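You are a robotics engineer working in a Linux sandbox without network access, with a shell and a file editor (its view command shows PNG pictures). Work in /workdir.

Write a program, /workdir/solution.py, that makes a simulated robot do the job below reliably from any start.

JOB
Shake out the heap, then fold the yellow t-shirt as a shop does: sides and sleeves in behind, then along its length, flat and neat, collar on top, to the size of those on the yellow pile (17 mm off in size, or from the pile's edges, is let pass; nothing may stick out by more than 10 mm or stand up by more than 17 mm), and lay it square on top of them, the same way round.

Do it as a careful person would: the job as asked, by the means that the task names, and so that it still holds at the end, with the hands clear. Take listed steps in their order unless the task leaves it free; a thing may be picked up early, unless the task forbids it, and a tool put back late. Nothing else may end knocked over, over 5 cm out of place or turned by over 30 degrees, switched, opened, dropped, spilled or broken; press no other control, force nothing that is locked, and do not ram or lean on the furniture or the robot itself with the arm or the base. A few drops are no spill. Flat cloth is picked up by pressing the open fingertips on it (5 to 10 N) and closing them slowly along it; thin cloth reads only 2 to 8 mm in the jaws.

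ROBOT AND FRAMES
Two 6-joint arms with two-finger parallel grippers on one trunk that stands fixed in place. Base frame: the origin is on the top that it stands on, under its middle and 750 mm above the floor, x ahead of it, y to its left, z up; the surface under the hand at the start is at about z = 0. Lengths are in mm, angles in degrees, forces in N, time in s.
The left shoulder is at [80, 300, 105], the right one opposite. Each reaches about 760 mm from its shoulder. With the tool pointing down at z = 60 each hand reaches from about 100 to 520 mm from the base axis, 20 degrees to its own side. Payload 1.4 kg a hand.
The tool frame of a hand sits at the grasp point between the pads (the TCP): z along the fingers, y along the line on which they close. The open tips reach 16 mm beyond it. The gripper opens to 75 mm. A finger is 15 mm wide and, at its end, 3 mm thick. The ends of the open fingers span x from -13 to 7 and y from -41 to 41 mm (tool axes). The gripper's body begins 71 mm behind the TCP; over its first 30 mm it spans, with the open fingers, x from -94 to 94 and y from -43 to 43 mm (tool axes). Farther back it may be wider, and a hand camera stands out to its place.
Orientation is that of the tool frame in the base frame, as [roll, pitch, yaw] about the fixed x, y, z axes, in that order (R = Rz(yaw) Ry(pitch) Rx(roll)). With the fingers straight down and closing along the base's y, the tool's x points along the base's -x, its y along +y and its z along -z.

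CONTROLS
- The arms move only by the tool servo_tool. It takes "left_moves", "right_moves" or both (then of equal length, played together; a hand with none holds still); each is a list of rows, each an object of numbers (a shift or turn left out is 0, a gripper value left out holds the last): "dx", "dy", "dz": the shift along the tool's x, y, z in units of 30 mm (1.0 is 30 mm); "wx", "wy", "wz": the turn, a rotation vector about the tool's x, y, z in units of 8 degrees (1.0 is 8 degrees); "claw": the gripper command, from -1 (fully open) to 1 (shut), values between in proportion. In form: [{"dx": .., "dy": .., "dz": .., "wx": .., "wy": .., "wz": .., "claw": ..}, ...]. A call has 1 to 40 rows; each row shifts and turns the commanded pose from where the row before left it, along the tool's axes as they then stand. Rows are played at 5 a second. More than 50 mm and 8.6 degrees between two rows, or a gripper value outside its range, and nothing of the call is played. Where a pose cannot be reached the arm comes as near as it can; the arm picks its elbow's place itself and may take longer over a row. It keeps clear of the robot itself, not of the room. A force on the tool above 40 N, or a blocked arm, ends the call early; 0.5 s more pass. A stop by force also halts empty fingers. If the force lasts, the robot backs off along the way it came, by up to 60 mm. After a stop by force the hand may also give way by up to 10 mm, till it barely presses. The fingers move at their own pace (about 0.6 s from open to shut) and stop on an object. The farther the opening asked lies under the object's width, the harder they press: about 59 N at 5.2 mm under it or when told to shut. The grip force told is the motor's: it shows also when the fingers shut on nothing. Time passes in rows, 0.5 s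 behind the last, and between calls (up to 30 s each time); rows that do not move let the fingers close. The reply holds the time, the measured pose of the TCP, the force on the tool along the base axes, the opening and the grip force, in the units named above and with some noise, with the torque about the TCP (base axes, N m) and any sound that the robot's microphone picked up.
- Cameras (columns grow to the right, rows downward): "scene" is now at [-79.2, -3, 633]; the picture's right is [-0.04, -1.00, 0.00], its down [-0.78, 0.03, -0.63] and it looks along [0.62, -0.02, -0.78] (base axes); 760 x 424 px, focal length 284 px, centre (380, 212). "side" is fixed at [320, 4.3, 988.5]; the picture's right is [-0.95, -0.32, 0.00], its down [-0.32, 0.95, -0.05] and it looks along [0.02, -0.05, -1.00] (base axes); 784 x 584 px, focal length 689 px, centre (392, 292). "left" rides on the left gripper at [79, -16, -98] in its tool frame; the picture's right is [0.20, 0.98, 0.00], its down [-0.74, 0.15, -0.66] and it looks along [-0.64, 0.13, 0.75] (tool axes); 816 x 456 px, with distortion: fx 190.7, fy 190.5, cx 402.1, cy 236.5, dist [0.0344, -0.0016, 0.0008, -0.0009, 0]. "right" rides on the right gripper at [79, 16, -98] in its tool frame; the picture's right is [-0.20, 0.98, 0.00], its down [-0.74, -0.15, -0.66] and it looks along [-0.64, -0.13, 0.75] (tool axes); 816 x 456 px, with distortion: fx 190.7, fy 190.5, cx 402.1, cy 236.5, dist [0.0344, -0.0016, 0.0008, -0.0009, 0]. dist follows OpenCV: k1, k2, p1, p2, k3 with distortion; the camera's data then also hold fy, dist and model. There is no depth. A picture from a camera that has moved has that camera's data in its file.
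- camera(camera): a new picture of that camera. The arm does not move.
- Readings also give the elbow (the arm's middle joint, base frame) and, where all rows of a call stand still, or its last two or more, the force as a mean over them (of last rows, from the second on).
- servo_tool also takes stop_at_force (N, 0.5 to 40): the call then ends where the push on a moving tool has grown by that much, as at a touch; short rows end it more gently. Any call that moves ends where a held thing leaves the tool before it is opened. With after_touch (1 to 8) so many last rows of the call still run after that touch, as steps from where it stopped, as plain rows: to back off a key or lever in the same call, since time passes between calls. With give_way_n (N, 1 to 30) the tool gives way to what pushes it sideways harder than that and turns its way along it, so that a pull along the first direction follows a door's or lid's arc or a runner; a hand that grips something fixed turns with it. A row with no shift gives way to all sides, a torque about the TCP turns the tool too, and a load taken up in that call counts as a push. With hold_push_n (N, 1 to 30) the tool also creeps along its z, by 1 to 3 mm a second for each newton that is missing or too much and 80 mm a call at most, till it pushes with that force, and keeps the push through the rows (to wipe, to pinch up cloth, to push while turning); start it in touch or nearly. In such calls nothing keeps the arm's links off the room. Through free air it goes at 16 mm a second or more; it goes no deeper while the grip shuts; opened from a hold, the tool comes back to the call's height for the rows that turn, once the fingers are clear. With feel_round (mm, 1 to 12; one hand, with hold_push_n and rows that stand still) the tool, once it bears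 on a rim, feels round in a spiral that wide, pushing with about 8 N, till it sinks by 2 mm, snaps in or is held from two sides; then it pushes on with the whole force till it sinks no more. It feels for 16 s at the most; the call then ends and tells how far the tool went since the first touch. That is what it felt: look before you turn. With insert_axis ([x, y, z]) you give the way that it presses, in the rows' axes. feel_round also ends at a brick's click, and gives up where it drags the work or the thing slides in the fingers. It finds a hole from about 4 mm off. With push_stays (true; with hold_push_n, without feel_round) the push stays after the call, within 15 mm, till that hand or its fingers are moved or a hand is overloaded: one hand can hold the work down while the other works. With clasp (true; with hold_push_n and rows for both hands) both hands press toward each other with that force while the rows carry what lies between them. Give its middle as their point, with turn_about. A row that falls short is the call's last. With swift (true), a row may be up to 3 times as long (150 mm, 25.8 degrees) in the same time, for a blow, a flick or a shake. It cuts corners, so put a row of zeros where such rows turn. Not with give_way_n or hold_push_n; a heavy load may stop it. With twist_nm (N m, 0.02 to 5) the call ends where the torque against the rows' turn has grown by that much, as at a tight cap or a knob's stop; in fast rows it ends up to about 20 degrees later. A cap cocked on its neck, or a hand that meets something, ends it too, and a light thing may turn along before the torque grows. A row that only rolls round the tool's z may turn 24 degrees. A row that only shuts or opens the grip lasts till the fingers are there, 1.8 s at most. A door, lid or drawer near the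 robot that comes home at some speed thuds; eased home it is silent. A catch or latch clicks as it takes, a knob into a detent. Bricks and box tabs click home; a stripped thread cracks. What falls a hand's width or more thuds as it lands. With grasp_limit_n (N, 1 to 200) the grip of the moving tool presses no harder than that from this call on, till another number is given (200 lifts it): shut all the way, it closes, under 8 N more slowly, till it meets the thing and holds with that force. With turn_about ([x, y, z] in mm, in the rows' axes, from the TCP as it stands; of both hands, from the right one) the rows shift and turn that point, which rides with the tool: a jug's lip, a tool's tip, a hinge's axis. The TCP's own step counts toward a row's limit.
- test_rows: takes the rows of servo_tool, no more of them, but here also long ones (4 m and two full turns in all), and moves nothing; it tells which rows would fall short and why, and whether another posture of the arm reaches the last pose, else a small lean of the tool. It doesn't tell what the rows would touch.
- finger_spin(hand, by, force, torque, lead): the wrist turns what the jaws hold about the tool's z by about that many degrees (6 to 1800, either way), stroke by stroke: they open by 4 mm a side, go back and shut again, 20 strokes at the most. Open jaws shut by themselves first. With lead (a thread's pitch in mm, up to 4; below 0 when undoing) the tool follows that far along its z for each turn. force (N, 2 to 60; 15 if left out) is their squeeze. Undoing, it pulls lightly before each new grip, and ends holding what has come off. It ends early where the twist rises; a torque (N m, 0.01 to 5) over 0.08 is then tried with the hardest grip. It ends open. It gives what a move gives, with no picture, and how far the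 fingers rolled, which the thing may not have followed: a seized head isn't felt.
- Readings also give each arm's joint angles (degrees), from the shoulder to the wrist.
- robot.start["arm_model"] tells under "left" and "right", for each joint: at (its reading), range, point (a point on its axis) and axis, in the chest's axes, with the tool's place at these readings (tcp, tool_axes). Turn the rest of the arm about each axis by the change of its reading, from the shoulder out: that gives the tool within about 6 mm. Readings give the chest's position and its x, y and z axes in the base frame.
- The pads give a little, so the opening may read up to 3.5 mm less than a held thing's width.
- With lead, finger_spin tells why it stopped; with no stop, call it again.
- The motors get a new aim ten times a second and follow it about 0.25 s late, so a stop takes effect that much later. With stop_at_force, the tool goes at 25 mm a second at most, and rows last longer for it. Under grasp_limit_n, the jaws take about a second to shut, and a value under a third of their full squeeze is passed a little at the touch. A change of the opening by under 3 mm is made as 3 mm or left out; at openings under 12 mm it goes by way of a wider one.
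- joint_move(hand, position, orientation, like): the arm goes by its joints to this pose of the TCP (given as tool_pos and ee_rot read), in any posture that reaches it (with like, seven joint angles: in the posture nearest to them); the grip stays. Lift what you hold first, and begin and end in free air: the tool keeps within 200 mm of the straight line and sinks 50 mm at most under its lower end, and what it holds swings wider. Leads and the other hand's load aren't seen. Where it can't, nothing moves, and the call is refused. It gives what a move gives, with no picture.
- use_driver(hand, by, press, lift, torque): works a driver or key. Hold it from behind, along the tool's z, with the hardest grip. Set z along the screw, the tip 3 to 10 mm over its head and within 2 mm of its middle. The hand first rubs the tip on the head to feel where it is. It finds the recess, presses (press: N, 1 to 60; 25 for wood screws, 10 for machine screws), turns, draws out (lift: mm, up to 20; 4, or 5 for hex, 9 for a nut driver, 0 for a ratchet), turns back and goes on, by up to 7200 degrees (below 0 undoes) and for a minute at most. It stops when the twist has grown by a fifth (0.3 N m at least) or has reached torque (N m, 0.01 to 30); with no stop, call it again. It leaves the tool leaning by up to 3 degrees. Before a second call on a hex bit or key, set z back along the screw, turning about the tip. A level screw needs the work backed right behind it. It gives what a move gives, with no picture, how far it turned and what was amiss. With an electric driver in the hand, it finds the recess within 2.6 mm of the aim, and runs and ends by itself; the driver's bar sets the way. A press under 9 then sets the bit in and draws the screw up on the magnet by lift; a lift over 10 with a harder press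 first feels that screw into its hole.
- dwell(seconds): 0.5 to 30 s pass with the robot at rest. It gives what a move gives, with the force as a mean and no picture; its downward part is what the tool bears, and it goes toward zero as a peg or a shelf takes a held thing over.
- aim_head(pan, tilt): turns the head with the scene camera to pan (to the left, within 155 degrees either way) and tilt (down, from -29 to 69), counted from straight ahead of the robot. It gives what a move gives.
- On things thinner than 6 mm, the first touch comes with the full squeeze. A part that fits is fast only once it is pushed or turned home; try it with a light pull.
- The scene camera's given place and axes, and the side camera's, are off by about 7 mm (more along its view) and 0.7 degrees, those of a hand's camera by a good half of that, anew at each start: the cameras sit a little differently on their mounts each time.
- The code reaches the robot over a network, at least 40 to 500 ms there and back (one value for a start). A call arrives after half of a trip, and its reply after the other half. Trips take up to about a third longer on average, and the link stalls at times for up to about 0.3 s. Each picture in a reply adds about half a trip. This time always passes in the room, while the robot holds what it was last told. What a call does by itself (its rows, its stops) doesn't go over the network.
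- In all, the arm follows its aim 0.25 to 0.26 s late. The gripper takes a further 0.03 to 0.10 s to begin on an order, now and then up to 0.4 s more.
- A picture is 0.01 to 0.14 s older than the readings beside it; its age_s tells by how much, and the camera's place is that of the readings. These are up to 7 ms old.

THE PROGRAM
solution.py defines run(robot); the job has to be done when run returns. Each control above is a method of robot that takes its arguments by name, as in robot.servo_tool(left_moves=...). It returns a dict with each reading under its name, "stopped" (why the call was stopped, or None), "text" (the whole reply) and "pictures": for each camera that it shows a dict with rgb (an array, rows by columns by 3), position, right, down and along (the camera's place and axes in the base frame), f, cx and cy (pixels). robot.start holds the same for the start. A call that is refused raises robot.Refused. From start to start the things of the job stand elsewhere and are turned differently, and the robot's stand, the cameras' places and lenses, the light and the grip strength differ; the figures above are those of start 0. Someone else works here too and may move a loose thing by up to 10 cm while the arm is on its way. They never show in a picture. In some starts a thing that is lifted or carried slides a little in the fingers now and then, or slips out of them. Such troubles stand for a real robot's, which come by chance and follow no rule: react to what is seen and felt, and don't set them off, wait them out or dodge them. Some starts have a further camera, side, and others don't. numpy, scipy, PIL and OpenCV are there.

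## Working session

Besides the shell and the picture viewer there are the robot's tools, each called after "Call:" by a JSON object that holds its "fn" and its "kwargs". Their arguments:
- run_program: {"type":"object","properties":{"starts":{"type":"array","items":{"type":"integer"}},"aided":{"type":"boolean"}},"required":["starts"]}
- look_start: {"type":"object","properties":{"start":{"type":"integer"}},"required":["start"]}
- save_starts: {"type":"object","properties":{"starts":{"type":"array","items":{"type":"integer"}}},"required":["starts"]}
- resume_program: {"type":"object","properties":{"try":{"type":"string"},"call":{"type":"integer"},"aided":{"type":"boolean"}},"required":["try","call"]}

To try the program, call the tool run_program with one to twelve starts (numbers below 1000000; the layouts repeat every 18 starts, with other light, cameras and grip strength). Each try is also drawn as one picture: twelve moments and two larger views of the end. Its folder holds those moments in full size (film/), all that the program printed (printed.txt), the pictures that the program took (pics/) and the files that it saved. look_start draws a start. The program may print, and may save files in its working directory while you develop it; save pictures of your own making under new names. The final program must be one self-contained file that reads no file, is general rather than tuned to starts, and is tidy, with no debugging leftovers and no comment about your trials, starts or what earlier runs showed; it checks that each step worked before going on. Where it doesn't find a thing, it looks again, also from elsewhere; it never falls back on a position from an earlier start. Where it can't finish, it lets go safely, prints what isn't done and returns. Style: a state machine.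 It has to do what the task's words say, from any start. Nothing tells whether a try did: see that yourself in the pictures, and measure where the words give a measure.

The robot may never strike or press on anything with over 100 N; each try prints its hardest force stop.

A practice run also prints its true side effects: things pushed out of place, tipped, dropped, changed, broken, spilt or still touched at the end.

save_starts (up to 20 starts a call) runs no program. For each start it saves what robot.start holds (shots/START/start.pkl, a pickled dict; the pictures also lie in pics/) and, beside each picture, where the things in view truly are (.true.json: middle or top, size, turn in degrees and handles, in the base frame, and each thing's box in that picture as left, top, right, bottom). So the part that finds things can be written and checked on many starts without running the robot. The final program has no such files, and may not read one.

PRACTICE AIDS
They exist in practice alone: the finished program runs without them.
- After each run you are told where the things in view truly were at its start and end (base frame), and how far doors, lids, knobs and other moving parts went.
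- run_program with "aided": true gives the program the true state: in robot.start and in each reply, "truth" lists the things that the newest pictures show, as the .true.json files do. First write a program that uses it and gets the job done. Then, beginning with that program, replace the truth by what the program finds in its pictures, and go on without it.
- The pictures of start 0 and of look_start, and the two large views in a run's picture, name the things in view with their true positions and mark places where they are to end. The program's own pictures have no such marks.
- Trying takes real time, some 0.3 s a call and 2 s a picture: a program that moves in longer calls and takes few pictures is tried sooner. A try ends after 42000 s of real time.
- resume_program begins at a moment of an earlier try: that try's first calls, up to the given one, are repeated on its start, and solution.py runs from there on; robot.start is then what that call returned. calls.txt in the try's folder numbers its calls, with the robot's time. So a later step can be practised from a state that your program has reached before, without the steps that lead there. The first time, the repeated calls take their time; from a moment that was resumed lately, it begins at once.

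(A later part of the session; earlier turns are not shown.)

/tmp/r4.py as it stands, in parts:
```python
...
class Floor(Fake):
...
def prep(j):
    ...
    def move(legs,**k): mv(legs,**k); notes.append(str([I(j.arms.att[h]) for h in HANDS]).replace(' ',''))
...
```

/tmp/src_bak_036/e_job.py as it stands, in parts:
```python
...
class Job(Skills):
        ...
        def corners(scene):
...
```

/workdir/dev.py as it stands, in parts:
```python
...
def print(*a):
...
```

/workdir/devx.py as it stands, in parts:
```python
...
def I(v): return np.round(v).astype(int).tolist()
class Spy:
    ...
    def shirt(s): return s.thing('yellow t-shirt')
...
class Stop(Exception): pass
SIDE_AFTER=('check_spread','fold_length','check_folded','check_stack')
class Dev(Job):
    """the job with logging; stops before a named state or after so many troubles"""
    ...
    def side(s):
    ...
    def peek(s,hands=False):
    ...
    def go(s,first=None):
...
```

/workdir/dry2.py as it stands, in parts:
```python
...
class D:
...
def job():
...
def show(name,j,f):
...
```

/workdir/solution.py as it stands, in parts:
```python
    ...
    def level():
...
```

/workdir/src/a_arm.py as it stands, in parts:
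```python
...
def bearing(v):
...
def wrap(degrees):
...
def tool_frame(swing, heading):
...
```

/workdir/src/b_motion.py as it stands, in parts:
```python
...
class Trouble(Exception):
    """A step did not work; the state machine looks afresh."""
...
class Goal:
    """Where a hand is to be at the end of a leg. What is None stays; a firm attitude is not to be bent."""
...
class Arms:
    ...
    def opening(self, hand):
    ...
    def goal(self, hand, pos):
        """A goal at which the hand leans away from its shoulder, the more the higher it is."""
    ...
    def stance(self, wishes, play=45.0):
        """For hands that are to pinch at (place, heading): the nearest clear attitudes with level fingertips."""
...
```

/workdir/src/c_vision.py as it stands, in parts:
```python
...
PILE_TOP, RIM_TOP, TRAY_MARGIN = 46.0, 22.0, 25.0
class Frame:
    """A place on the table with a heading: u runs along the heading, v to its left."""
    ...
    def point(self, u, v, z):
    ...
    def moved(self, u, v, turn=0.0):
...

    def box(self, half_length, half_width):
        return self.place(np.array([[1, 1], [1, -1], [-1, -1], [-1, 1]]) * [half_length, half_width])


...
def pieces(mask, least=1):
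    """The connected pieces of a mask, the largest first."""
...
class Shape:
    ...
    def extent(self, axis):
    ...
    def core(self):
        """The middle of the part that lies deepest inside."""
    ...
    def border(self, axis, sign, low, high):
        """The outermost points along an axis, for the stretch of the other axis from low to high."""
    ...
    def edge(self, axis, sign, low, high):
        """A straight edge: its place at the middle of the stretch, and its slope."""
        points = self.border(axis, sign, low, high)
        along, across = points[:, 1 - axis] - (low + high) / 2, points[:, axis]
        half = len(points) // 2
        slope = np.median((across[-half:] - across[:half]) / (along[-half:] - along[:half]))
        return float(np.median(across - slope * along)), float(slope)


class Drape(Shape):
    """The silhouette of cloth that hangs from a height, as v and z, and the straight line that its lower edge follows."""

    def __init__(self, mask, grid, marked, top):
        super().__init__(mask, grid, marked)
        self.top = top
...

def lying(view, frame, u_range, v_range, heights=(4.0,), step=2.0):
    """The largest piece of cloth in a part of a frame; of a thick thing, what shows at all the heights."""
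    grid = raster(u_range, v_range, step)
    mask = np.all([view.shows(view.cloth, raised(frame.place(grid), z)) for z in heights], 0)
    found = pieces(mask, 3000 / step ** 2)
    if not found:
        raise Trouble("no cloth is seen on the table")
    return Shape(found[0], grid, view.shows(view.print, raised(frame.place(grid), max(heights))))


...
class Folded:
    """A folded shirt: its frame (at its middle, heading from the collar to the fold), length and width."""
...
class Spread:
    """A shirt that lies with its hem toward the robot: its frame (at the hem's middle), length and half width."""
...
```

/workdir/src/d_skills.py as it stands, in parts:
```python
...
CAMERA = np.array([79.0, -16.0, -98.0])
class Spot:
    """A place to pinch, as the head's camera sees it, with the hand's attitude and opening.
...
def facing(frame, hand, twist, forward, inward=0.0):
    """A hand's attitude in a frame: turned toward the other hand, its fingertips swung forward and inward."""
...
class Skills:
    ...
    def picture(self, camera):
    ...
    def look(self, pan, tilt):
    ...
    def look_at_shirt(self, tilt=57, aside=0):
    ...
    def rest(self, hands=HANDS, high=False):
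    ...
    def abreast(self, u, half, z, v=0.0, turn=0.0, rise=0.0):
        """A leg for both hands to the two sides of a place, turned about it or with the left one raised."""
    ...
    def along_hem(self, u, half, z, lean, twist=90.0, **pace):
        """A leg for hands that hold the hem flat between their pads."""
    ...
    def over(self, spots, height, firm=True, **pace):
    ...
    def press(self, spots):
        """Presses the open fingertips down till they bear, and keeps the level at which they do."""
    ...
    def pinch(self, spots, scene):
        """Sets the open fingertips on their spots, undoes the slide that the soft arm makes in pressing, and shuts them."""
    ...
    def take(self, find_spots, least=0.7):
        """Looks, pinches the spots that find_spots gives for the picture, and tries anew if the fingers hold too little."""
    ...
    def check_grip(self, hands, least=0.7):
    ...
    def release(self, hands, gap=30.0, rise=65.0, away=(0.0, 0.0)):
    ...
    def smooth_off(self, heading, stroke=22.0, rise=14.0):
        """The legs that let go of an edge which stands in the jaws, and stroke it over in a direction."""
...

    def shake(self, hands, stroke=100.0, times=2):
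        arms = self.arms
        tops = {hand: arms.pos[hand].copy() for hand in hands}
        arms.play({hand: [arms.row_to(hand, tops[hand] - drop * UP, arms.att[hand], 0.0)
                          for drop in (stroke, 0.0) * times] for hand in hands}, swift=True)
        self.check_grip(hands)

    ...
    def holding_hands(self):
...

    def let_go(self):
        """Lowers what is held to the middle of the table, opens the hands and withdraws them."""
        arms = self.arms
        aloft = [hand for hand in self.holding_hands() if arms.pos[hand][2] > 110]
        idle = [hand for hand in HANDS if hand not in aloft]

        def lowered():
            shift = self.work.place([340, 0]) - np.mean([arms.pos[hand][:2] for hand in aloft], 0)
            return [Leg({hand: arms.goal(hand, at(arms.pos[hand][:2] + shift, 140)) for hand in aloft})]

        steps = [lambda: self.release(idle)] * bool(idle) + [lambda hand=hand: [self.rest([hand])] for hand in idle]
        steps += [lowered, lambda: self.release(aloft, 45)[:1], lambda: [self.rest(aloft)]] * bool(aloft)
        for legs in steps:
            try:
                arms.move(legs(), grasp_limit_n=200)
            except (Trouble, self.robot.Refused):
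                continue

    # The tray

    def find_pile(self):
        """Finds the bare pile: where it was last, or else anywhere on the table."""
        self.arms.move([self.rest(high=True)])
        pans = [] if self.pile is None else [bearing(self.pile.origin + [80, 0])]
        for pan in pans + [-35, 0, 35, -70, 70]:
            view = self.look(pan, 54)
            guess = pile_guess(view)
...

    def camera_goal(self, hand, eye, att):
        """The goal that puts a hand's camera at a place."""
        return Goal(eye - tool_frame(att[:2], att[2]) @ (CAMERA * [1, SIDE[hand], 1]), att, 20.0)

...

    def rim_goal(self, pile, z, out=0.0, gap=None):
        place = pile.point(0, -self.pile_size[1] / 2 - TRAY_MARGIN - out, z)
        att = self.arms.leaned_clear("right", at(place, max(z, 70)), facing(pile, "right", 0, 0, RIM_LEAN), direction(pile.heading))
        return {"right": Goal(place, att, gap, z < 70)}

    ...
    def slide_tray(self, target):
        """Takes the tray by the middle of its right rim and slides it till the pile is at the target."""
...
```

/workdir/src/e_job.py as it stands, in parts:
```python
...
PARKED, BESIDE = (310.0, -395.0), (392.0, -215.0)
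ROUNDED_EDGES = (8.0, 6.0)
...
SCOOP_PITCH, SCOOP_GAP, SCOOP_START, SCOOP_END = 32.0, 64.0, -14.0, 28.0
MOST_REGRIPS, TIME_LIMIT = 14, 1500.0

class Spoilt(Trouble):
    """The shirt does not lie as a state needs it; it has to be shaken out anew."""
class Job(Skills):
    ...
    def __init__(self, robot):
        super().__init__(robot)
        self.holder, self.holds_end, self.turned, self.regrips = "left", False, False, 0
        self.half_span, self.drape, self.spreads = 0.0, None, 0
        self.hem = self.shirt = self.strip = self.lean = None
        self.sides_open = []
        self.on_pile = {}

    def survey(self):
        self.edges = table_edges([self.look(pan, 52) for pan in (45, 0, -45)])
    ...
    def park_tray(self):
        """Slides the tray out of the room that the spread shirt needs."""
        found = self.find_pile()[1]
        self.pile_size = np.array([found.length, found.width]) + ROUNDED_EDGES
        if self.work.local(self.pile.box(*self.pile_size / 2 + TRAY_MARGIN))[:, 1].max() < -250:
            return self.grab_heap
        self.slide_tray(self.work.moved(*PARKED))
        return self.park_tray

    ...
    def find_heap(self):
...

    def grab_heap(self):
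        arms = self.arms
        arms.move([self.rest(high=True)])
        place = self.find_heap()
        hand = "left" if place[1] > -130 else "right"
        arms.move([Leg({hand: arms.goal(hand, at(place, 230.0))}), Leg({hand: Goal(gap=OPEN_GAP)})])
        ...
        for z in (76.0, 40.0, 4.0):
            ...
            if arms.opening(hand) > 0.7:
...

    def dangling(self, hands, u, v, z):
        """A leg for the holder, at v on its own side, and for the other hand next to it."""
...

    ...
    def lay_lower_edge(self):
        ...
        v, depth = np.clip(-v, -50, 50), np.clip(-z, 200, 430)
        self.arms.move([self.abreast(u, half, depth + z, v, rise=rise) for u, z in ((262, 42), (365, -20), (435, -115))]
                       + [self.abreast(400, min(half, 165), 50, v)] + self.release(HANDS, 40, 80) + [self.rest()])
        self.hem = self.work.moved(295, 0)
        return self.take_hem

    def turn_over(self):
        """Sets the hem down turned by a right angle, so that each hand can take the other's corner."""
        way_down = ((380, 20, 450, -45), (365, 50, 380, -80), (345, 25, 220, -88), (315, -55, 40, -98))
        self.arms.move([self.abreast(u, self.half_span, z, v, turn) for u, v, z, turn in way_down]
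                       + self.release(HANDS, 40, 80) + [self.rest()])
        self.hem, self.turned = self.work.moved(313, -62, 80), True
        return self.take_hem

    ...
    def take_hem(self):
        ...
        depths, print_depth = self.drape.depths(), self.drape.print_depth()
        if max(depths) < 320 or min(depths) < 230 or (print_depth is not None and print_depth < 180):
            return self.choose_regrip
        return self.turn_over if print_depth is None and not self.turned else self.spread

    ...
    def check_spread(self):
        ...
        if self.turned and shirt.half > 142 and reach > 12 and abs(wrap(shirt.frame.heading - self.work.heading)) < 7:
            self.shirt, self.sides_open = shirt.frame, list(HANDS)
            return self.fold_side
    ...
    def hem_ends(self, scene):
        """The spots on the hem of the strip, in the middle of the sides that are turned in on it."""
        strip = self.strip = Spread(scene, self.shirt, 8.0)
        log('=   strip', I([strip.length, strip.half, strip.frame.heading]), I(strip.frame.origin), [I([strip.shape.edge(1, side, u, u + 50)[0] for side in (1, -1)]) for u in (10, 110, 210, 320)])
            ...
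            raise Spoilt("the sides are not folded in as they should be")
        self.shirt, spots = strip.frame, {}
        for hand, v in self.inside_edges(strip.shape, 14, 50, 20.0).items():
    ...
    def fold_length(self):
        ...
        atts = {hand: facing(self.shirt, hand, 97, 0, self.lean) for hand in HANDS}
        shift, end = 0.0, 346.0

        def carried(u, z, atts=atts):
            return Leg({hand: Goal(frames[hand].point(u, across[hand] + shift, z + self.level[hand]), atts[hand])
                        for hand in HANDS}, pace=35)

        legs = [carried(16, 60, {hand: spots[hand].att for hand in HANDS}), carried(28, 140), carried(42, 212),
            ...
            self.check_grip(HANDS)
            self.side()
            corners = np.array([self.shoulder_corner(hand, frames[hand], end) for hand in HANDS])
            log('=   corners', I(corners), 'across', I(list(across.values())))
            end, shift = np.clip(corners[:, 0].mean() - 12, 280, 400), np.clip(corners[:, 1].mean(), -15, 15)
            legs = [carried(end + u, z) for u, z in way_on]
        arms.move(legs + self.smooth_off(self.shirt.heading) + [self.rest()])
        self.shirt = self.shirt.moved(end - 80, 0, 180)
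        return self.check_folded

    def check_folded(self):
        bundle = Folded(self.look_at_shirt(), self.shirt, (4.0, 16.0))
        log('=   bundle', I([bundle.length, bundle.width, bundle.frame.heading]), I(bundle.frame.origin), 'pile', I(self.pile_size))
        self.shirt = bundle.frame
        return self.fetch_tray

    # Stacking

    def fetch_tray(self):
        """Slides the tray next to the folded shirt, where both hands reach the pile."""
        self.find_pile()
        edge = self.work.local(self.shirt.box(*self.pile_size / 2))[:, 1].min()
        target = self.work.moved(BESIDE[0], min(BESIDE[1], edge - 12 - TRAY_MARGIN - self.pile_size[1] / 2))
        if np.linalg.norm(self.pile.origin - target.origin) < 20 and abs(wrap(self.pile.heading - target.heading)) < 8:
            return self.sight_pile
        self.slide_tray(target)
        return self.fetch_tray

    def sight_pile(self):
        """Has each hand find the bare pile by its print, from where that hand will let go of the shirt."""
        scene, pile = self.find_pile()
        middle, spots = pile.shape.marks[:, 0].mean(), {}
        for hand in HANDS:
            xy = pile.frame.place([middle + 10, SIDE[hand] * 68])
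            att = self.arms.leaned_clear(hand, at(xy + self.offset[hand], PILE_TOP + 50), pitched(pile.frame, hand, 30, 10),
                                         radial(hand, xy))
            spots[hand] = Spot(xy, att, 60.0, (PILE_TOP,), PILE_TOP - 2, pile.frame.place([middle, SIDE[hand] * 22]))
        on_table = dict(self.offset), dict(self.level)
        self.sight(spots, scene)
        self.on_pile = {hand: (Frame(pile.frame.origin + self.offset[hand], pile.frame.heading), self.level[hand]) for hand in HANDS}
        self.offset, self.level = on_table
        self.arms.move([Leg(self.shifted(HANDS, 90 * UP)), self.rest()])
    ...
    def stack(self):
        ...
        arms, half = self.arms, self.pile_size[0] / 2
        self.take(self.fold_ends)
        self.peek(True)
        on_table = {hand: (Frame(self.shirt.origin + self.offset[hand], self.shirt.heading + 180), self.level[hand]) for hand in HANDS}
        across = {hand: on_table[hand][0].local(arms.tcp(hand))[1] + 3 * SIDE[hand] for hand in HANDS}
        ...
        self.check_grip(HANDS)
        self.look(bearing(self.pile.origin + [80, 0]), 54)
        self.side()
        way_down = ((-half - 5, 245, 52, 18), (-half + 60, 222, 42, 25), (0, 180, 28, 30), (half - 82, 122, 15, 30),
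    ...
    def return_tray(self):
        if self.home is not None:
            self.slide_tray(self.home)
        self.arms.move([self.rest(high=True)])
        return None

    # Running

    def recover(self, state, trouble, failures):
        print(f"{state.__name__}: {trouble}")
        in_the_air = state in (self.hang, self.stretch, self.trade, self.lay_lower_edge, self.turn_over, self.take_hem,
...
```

View /workdir/v/a.png

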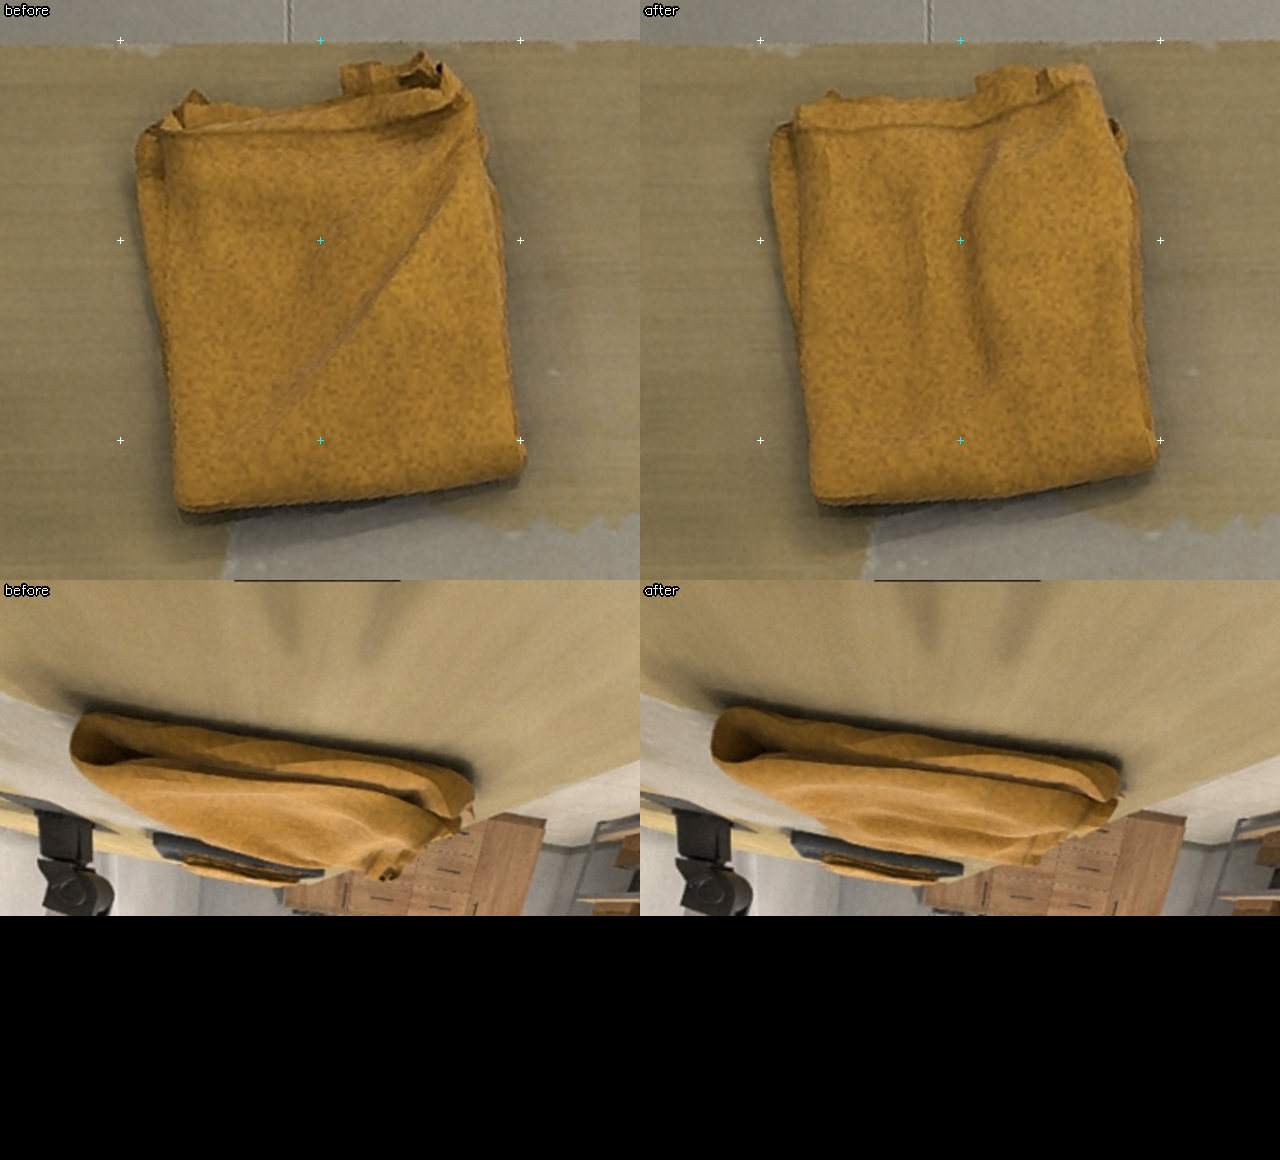

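```bash
cd /workdir && cp -r src /tmp/src_bak_060 && python - <<'E'
s=open('src/d_skills.py').read()
# overhead picture only; pats
old=s[s.index('    def camera_goal(self'):s.index('    def rim_goal(self')]
new='''    def look_from_above(self):
        """A picture of the pile, for which the right hand holds its camera straight over it."""
        att = facing(self.pile, "right", -90, 30, 13)
        place = at(self.pile.origin, 390) - tool_frame(att[:2], att[2]) @ (CAMERA * [1, -1, 1])
        self.arms.move([Leg({"right": Goal(place, att, 20.0)}), Leg({}, rows=2)])
        return self.picture("right")

'''
s=s.replace(old,new)
s=s.replace('''    def shake(self, hands, stroke''','''    def pat(self, hand, places, heading, floor):
        """Pats cloth flat with the open fingertips, which feel for the level at the first of the places."""
        att = self.arms.stance({hand: (np.mean(places, 0), heading)}, 20.0)[hand]
        spots = [{hand: Spot(place, att, 44.0, floor=floor)} for place in places]
        self.offset[hand], self.level[hand] = np.zeros(2), 0.0
        self.arms.move([self.over(spots[0], 70.0, False, free=True)])
        self.press(spots[0])
        legs = [self.over(spots[0], 42.0, False)]
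        for spot in spots[1:]:
            legs += [self.over(spot, 42.0, False), self.over(spot, -7.0, False, pace=25), self.over(spot, 42.0, False)]
        self.arms.move(legs + [self.rest([hand])])

    def shake(self, hands, stroke''')
old=s[s.index('    def let_go(self):'):s.index('    # The tray')]
new='''    def let_go(self):
        """Lowers what is held to the free part of the table, opens the hands and withdraws them."""
        arms = self.arms
        aloft = [hand for hand in self.holding_hands() if arms.pos[hand][2] > 110]
        idle = [hand for hand in HANDS if hand not in aloft]

        def carried(z):
            shift = self.work.place([340, 70]) - np.mean([arms.pos[hand][:2] for hand in aloft], 0)
            return [Leg({hand: arms.goal(hand, at(arms.pos[hand][:2] + shift, z)) for hand in aloft})]

        steps = [lambda: self.release(idle)] * bool(idle) + [lambda hand=hand: [self.rest([hand])] for hand in idle]
        steps += [lambda: carried(420), lambda: carried(140), lambda: self.release(aloft, 45)[:1],
                  lambda: [self.rest(aloft)]] * bool(aloft)
        for legs in steps:
            try:
                arms.move(legs(), grasp_limit_n=200)
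            except (Trouble, self.robot.Refused):
                continue

'''
s=s.replace(old,new)
open('src/d_skills.py','w').write(s)

s=open('src/e_job.py').read()
s=s.replace("((262, 42), (365, -20), (435, -115))]","((255, 30), (290, -15), (400, -45), (440, -110))]")
s=s.replace("self.abreast(400, min(half, 165), 50, v)]","self.abreast(445, min(half, 165), 58, v)]")
s=s.replace("self.hem = self.work.moved(295, 0)","self.hem = self.work.moved(320, 0)")
s=s.replace("((380, 20, 450, -45), (365, 50, 380, -80), (345, 25, 220, -88), (315, -55, 40, -98))","((380, 20, 450, -45), (345, 110, 390, -80), (325, 130, 200, -88), (315, -85, 40, -98))")
s=s.replace("self.work.moved(313, -62, 80), True","self.work.moved(313, -90, 80), True")
open('src/e_job.py','w').write(s)
E
python dry2.py 2>&1 | cut -c1-260 | tail -26
```

```text
Traceback (most recent call last):
  File "/workdir/dry2.py", line 38, in <module>
    j.look_at_hanging=lambda h:D(t=(v,550-L)); j.take=tip_take(j,20,30); show(f'hang {L} {v}',j,j.hang)
                                                                         ~~~~^^^^^^^^^^^^^^^^^^^^^^^^^^
  File "/workdir/dry2.py", line 26, in show
    try: f()
         ~^^
  File "/workdir/src/e_job.py", line 98, in hang
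    return self.take_lowest(hands, self.holds_end)
           ~~~~~~~~~~~~~~~~^^^^^^^^^^^^^^^^^^^^^^^
  File "/workdir/src/e_job.py", line 86, in take_lowest
    self.take(lambda scene: self.tip_spot(taker, lying(scene, self.work, (120, 480), (-220, 220)), (-1, -0.7 * side)))
    ~~~~~~~~~^^^^^^^^^^^^^^^^^^^^^^^^^^^^^^^^^^^^^^^^^^^^^^^^^^^^^^^^^^^^^^^^^^^^^^^^^^^^^^^^^^^^^^^^^^^^^^^^^^^^^^^^^
  File "/workdir/dry2.py", line 32, in take
    j.pinch(j.spots(j.work,{h:(282+dx,side*(14+dy),side*51)},42.),None)
    ~~~~~~~^^^^^^^^^^^^^^^^^^^^^^^^^^^^^^^^^^^^^^^^^^^^^^^^^^^^^^^^^^^^
  File "/workdir/src/d_skills.py", line 138, in pinch
    give, astray = self.sight(spots, scene)
                   ~~~~~~~~~~^^^^^^^^^^^^^^
  File "/workdir/src/d_skills.py", line 129, in sight
    views = {hand: self.picture(hand) for hand in spots}
                   ~~~~~~~~~~~~^^^^^^
  File "/workdir/src/d_skills.py", line 50, in picture
    picture, arms = self.robot.camera(camera=camera)["pictures"][camera], self.arms
                    ~~~~~~~~~~~~~~~~~~~~~~~~~~~~~~~~~~~~~~~~~~~~^^^^^^^^
KeyError: 'right'
```

```bash
cd /workdir && python - <<'E'
s=open('src/c_vision.py').read()
s=s.replace('''        return float(np.median(across - slope * along)), float(slope)
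''','''        return float(np.median(across - slope * along)), float(slope)

    def bulge(self, axis, sign, low, high):
        """How far anything sticks out of a straight edge."""
        place, slope = self.edge(axis, sign, low, high)
        points = self.border(axis, sign, low - 30, high + 30)
        return (sign * (points[:, axis] - place - slope * (points[:, 1 - axis] - (low + high) / 2))).max()
''')
open('src/c_vision.py','w').write(s)

s=open('src/e_job.py').read()
s=s.replace("MOST_REGRIPS, TIME_LIMIT = 14, 1500.0",'''MOST_REGRIPS, MOST_ATTEMPTS, MOST_TROUBLES, LAST_START = 14, 5, 30, 1700.0
STEPS = ("shaking the heap out", "folding the sides in", "folding the shirt along its length",
         "laying it square on the pile")''')
s=s.replace('''        self.on_pile = {}

''','''        self.bare, self.on_pile = None, {}
        self.steps_done, self.attempts, self.tray_away = 0, 1, False

''',1)
s=s.replace("self.slide_tray(self.work.moved(*PARKED))","self.tray_away = True\n        self.slide_tray(self.work.moved(*PARKED))")
s=s.replace("        self.slide_tray(target)\n        return self.fetch_tray","        self.tray_away = True\n        self.slide_tray(target)\n        return self.fetch_tray")
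old=s[s.index('    def grab_heap(self):'):s.index('    def dangling(')]
new='''    def grab(self, hand, place, heights):
        """Shuts a hand on cloth from above, lower each time till it holds some."""
        arms = self.arms
        for z in heights:
            arms.move([Leg({hand: Goal(gap=OPEN_GAP)}), Leg({hand: arms.goal(hand, at(place, z + 70))}),
                       Leg({hand: arms.goal(hand, at(place, z))}, pace=30), Leg({hand: Goal(gap=15.0)}, rows=3),
                       Leg({hand: Goal(gap=0.0)})])
            if arms.opening(hand) > 0.7:
                return
        raise Trouble("the fingers got no hold of the shirt")

    def grab_heap(self):
        arms = self.arms
        arms.move([self.rest(high=True)])
        place = self.find_heap()
        hand = "left" if place[1] > -130 else "right"
        arms.move([Leg({hand: arms.goal(hand, at(place, 230.0))}), Leg({hand: Goal(gap=OPEN_GAP)})])
        place = place + lying(self.picture(hand), Frame(place), (-190, 190), (-190, 190), (55.0,), 4.0).core()
        self.grab(hand, place, (76.0, 40.0, 4.0))
        self.holder, self.holds_end, self.regrips = hand, False, 0
        return self.hang

'''
s=s.replace(old,new)
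s=s.replace('''        if max(depths) < 320 or min(depths) < 230 or (print_depth is not None and print_depth < 180):
''','''        whole = np.median(depths) > (363 if self.regrips < MOST_REGRIPS - 4 else 320) and min(depths) > 230
        if not whole or (print_depth is not None and print_depth < 180):
''')
s=s.replace("self.shirt, self.sides_open = shirt.frame, list(HANDS)","self.shirt, self.sides_open, self.steps_done = shirt.frame, list(HANDS), 1")
s=s.replace("        self.shirt, spots = strip.frame, {}","        self.shirt, self.steps_done, spots = strip.frame, 2, {}")
s=s.replace("strip = self.strip = Spread(","strip = Spread(").replace("self.hem = self.shirt = self.strip = self.lean","self.hem = self.shirt = self.lean")
s=s.replace('''        shift, end = 0.0, 346.0

        def carried(u, z, atts=atts):
            return Leg({hand: Goal(frames[hand].point(u, across[hand] + shift, z + self.level[hand]), atts[hand])
                        for hand in HANDS}, pace=35)
''','''        shift, end, skew = 0.0, 346.0, 0.0

        def carried(u, z, atts=atts):
            return Leg({hand: Goal(frames[hand].point(u + SIDE[hand] * skew, across[hand] + shift, z + self.level[hand]), atts[hand])
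                        for hand in HANDS}, pace=35)
''')
s=s.replace('''np.clip(corners[:, 1].mean(), -15, 15)
''','''np.clip(corners[:, 1].mean(), -15, 15)
            skew = np.clip(0.3 * (corners[0, 0] - corners[1, 0]), -7, 7)
''')
old=s[s.index('        self.shirt = self.shirt.moved(end - 80, 0, 180)'):s.index('    # Stacking')]
new='''        self.shirt = self.shirt.moved(end - 80, 0, 180)
        return self.flatten

    def flatten(self):
        """Pats the folded shirt flat, from its middle to its open end."""
        frame = self.shirt = Folded(self.look_at_shirt(), self.shirt, (4.0, 16.0)).frame
        rows = [[frame.place([u, side * v]) for v in (-45, 45)] for u, side in ((35, 1), (-8, -1), (-50, 1), (-90, -1))]
        self.pat("right", np.concatenate(rows), frame.heading + 200, 9.0)
        return self.check_folded

    def check_folded(self):
        """The folded shirt has to be of the pile's size, with straight sides."""
        folded = Folded(self.look_at_shirt(), self.shirt, (4.0, 16.0))
        misfit = np.array([folded.length, folded.width]) + ROUNDED_EDGES - self.pile_size
        bulge = max(folded.shape.bulge(1, side, -75, 75) for side in (1, -1))
        log('=   bundle', I([folded.length, folded.width, folded.frame.heading]), I(folded.frame.origin), 'misfit', I(misfit), 'bulge', I(bulge))
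        if abs(misfit).max() > 30 or bulge > 20:
            raise Spoilt("the folded shirt is not neat or not of the pile's size")
        self.shirt, self.steps_done = folded.frame, 3
        return self.fetch_tray

'''
s=s.replace(old,new)
s=s.replace('''        scene, pile = self.find_pile()
        middle, spots''','''        scene, pile = self.find_pile()
        self.bare = Folded(self.look_from_above(), pile.frame, (PILE_TOP - 4,))
        middle, spots''')
s=s.replace('''        self.take(self.fold_ends)
        self.peek(True)
''','''        self.take(self.fold_ends, 4.4)
''')
old=s[s.index('        self.look(bearing(self.pile.origin + [80, 0]), 54)\n        self.side()'):]
new='''        self.side()
        way_down = ((-half - 5, 245, 52, 18), (-half + 60, 222, 42, 25), (0, 180, 28, 30), (half - 82, 122, 15, 30),
                    (half - 53, 82, 12, 15))
        arms.move([holding(self.on_pile, *step) for step in way_down])
        self.check_grip(HANDS)
        self.side()
        pat = [holding(self.on_pile, half - 15, z, 4, pace) for z, pace in ((120, 40), (PILE_TOP + TIP + 4, 18), (150, 40))]
        arms.move(self.smooth_off(self.pile.heading) + pat + [self.rest(high=True)])
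        return self.check_stack

    def check_stack(self):
        """Seen from above, the shirt has to lie face up, with its print and its edges over those of the pile."""
        bare = self.bare
        shape = lying(self.look_from_above(), bare.frame, (-170, 170), (-150, 150), (PILE_TOP + 14,), 1.5)
        self.arms.move([self.rest(high=True)])
        if shape.print_area < 0.6 * bare.shape.print_area:
            raise Spoilt("the shirt does not lie face up")
        shift = shape.marks.mean(0) - bare.shape.marks.mean(0)
        over = [side * shape.edge(1, side, u, u + 50)[0] - bare.width / 2 for side in (1, -1) for u in (-85, 45)]
        over += [shape.edge(0, 1, v, v + 50)[0] - bare.length / 2 for v in (-75, 25)] + [-shape.extent(0)[0] - bare.length / 2]
        bulge = max(shape.bulge(1, 1, -75, 75), shape.bulge(1, -1, -75, 75), shape.bulge(0, 1, -60, 60))
        log('=   stacked', 'bare', I([bare.length, bare.width]), 'print', I(shift), 'over', I(over), 'bulge', I(bulge))
        if max(*over, *abs(shift)) > 17 or bulge > 10:
            raise Spoilt("the shirt does not lie square on the pile")
        self.steps_done = 4
        return self.return_tray

    def return_tray(self):
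        """Slides the tray back to where it stood."""
        if self.tray_away:
            self.find_pile()
            if np.linalg.norm(self.pile.origin - self.home.origin) > 25 or abs(wrap(self.pile.heading - self.home.heading)) > 15:
                self.slide_tray(self.home)
                return self.return_tray
        self.tray_away = False
        return None

    # Starting over

    def start_over(self):
        self.steps_done, self.attempts = 0, self.attempts + 1
        if self.pile is None or self.attempts > MOST_ATTEMPTS or self.arms.reading["t"] > LAST_START:
            return self.return_tray
        return self.park_tray

    def clear_pile(self):
        """Lifts the shirt away from the tray or off the pile, and lets it down on the table."""
        self.arms.move([self.rest(high=True)])
        try:
            place, heights = lying(self.look_at_shirt(), self.pile, (-400, 400), (-400, 500), (15.0,), 4.0, 9000).core(), (30.0, 6.0)
        except Trouble:
            place, heights = self.pile.origin, (PILE_TOP + 12, PILE_TOP + 2)
        hand = "left" if place[1] > -60 else "right"
        self.grab(hand, place, heights)
        self.arms.move([Leg({hand: self.arms.goal(hand, at(place, 300))})])
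        self.let_go()
        return self.park_tray

    # Running

    def recover(self, state, trouble, failures):
        """The state to go on from after a trouble."""
        print(f"{state.__name__}: {trouble}")
        shaking = state in (self.hang, self.stretch, self.trade, self.lay_lower_edge, self.turn_over, self.take_hem, self.spread)
        holding = self.holding_hands()
        if shaking and len(holding) == 1 and not isinstance(trouble, Spoilt):
            self.holder = holding[0]
            return self.hang
        self.let_go()
        if shaking and not isinstance(trouble, Spoilt):
            return self.park_tray
        repeatable = state not in (self.fold_side, self.fold_length, self.stack) and not isinstance(trouble, Spoilt)
        if repeatable and failures % 3:
            return state
        if state in (self.survey, self.return_tray):
            return None
        self.steps_done, self.attempts = 0, self.attempts + 1
        if self.pile is None or self.attempts > MOST_ATTEMPTS or self.arms.reading["t"] > LAST_START:
            return self.return_tray
        on_tray = state in (self.park_tray, self.fetch_tray, self.sight_pile, self.stack, self.check_stack)
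        return self.clear_pile if on_tray else self.park_tray

    def run(self):
        state, troubles = self.survey, []
        while state is not None and len(troubles) < MOST_TROUBLES:
            try:
                state = self.step(state)
            except (Trouble, self.robot.Refused) as trouble:
                troubles.append(state)
                state = self.recover(state, trouble, troubles.count(state))
        undone = STEPS[self.steps_done:] + ("putting the tray back",) * self.tray_away
        print("not done: " + ", ".join(undone) if undone else "done: the shirt lies folded on the pile")

    def step(self, state):
        return state()
'''
s=s.replace(old,new)
old=s[s.index('    def start_over(self):'):s.index('    def clear_pile(self):')]
s=s.replace(old,'')
open('src/e_job.py','w').write(s)
s=open('src/c_vision.py').read()
s=s.replace("heights=(4.0,), step=2.0):\n    \"\"\"The largest","heights=(4.0,), step=2.0, least=3000.0):\n    \"\"\"The largest").replace("pieces(mask, 3000 / step ** 2)","pieces(mask, least / step ** 2)")
open('src/c_vision.py','w').write(s)
E
python chk.py; grep -n "home" src/*.py
```

```text
undefined {'I', 'log'}
self undefined set()
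unused {'run', 'Job', 'optimize', '_'}
long [712, 769, 779, 851, 948, 1143, 1175, 1205, 1253, 1280, 1310, 1341, 1352, 1365, 1395, 1407, 1419, 1433]
src/d_skills.py:43:        self.pile = self.pile_size = self.home = None
src/d_skills.py:320:        self.home = self.home or self.pile
src/e_job.py:420:            if np.linalg.norm(self.pile.origin - self.home.origin) > 25 or abs(wrap(self.pile.heading - self.home.heading)) > 15:
src/e_job.py:421:                self.slide_tray(self.home)
```

```bash
cd /workdir && python - <<'E'
s=open('src/e_job.py').read()
s=s.replace("        self.tray_away = True\n","")
s=s.replace("self.steps_done, self.attempts, self.tray_away = 0, 1, False","self.steps_done, self.attempts = 0, 1")
old=s[s.index('        if self.tray_away:'):s.index('    # Starting over')]
new='''        if self.home is not None:
            self.find_pile()
            if not self.pile.near(self.home, 25, 15):
                self.slide_tray(self.home)
                return self.return_tray
            self.home = None
        return None

'''
s=s.replace(old,new)
s=s.replace("if np.linalg.norm(self.pile.origin - target.origin) < 20 and abs(wrap(self.pile.heading - target.heading)) < 8:","if self.pile.near(target, 20, 8):")
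s=s.replace("* self.tray_away","* (self.home is not None)")
s=s.replace('''        while state is not None and len(troubles) < MOST_TROUBLES:
''','''        while state is not None and len(troubles) < MOST_TROUBLES and self.arms.reading["t"] < TIME_LIMIT:
''')
s=s.replace('''        undone = STEPS''','''        if state is not None:
            self.let_go()
        undone = STEPS''')
s=s.replace("MOST_REGRIPS, MOST_ATTEMPTS, MOST_TROUBLES, LAST_START = 14, 5, 30, 1700.0","MOST_REGRIPS, MOST_ATTEMPTS, MOST_TROUBLES = 14, 5, 30\nLAST_START, TIME_LIMIT = 1700.0, 2400.0")
open('src/e_job.py','w').write(s)
s=open('src/c_vision.py').read()
s=s.replace('''    def box(self, half_length''','''    def near(self, other, distance, turn):
        return np.linalg.norm(self.origin - other.origin) < distance and abs(wrap(self.heading - other.heading)) < turn

    def box(self, half_length''')
open('src/c_vision.py','w').write(s)
s=open('devx.py').read()
s=s.replace("SIDE_AFTER=('check_spread','fold_length',","SIDE_AFTER=('check_spread','fold_length','flatten',")
open('devx.py','w').write(s)
E
cat > dry3.py <<'E'
exec(open('/tmp/r4.py').read().split("if __name__=='__main__':\n for")[0])
g=globals()
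def J():
    j=job(); prep(j); j.pile_size=np.array([227,187.]); return j
for half,tilt,dep in ((240,0,215),(225,4,260),(150,0,420),(165,30,390),(165,-30,330),(220,0,340),(220,20,400),(190,-24,300)):
    j=J(); j.arms.move([j.abreast(400,half,490)]); j.half_span=half; j.drape=D(tilt=tilt); j.look_at_hanging=lambda h:D(tilt=0,middle=-2*tilt,depth=dep)
    show(f'lay {half} {tilt} {dep}',j,j.lay_lower_edge)
j=J(); j.arms.gap=dict(left=0.,right=0.); j.arms.move([j.along_hem(420,146,490,82)]); j.half_span=146; show('turn',j,j.turn_over)
for fr in (Frame((313,-90),80),Frame((300,-100),90),Frame((313,-70),65),Frame((330,0),0),Frame((345,30),20),Frame((330,-30),-20),Frame((122,0),0)):
    j=J(); sp=j.spots(fr,{h:(0,SIDE[h]*142,-90*SIDE[h]) for h in HANDS},34.)
    j.take=lambda f:j.pinch(sp,None); j.half_span=142; j.look_at_hanging=lambda h:D(depths=lambda:[0],print_depth=lambda:None)
    show(f'take {I(fr.origin)} {fr.heading} {[I(s.att) for s in sp.values()]}',j,j.take_hem)
for o in ((372,0,188),(390,10,175),(350,-10,180)):
    j=J(); j.shirt=Frame(o[:2],o[2]); g['Folded']=lambda sc,f,h:D(frame=f); show('flatten',j,j.flatten)
    j.pile=Frame((392,-225),1); j.find_pile=lambda:(None,D(frame=j.pile,shape=D(marks=np.array([[45,0]]))))
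    j.arms.move([j.rest(high=True)]); show('sight',j,j.sight_pile)
    g['lying']=lambda *a:D(edge=lambda ax,sg,*k:[88*sg if ax else -108])
    j.take=lambda f,*a:j.pinch(f(None),None)
    show('stack',j,j.stack); show('above',j,lambda:(j.look_from_above(),j.arms.move([j.rest(high=True)])))
for pile,place in (((392,-225),None),((392,-225),(330,-60)),((310,-395),None),((310,-395),(330,-230)),((392,-225),(200,-200)),((392,-225),(380,0))):
    j=J(); j.pile=Frame(pile)
    def ly(*a):
        if place is None: raise Trouble()
        return D(core=lambda:np.array(place,float))
    g['lying']=ly; show(f'clear {pile} {place}',j,j.clear_pile)
E
python dry3.py 2>&1 | cut -c1-260
```

```text
lay 240 0 215 7.0s
lay 225 4 260 7.0s
lay 150 0 420 7.0s
lay 165 30 390 7.8s
lay 165 -30 330 7.6s
lay 220 0 340 6.8s
lay 220 20 400 7.4s
lay 190 -24 300 7.4s
turn 9.4s
take [313, -90] 80.0 [[5, 0, -5], [0, 0, 140]] 14.9s
take [300, -100] 90.0 [[34, -6, -10], [4, -3, 145]] 13.7s
take [313, -70] 65.0 [[0, 0, -25], [0, 0, 140]] 12.9s
take [330, 0] 0.0 [[0, 0, -90], [0, 0, 90]] 10.3s
take [345, 30] 20.0 [[0, 0, -70], [0, 0, 110]] 10.9s
take [330, -30] -20.0 [[0, 0, -110], [0, 0, 70]] 10.9s
take [122, 0] 0.0 [[-3, 4, -60], [7, 7, 45]] 9.9s
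flatten 16.0s
sight 13.6s
stack 20.2s
above 6.2s
flatten 15.6s
sight 13.6s
stack 20.4s
above 6.2s
flatten 15.4s
sight 13.6s
stack 20.2s STRAIN 0.79 [left 26/27 [247, 54, 63, 23, -41, -103] slack 26 body 91] STRAIN 0.79 [left 51/52 [247, 54, 63, 23, -41, -103] slack 26 body 91] STRAIN 0.79 [left 55/56 [247, 54, 63, 23, -41, -103] slack 26 body 91] STRAIN 0.79 [left 50/51 [247, 54, 6
above 6.2s
clear (392, -225) None 16.5s
clear (392, -225) (330, -60) 16.1s
clear (310, -395) None 17.1s
clear (310, -395) (330, -230) 16.5s
clear (392, -225) (200, -200) 16.7s
clear (392, -225) (380, 0) 15.7s
```

```bash
cd /workdir && cat > solution.py <<'E'
exec(open('/workdir/devx.py').read())
@guarded
def run(robot):
    j=Dev(robot); j.limit=520; j.unfold_limit=290; j.max_troubles=3; j.go()
E
cp -r src /tmp/src_bak_061
```

```text
(no output)
```

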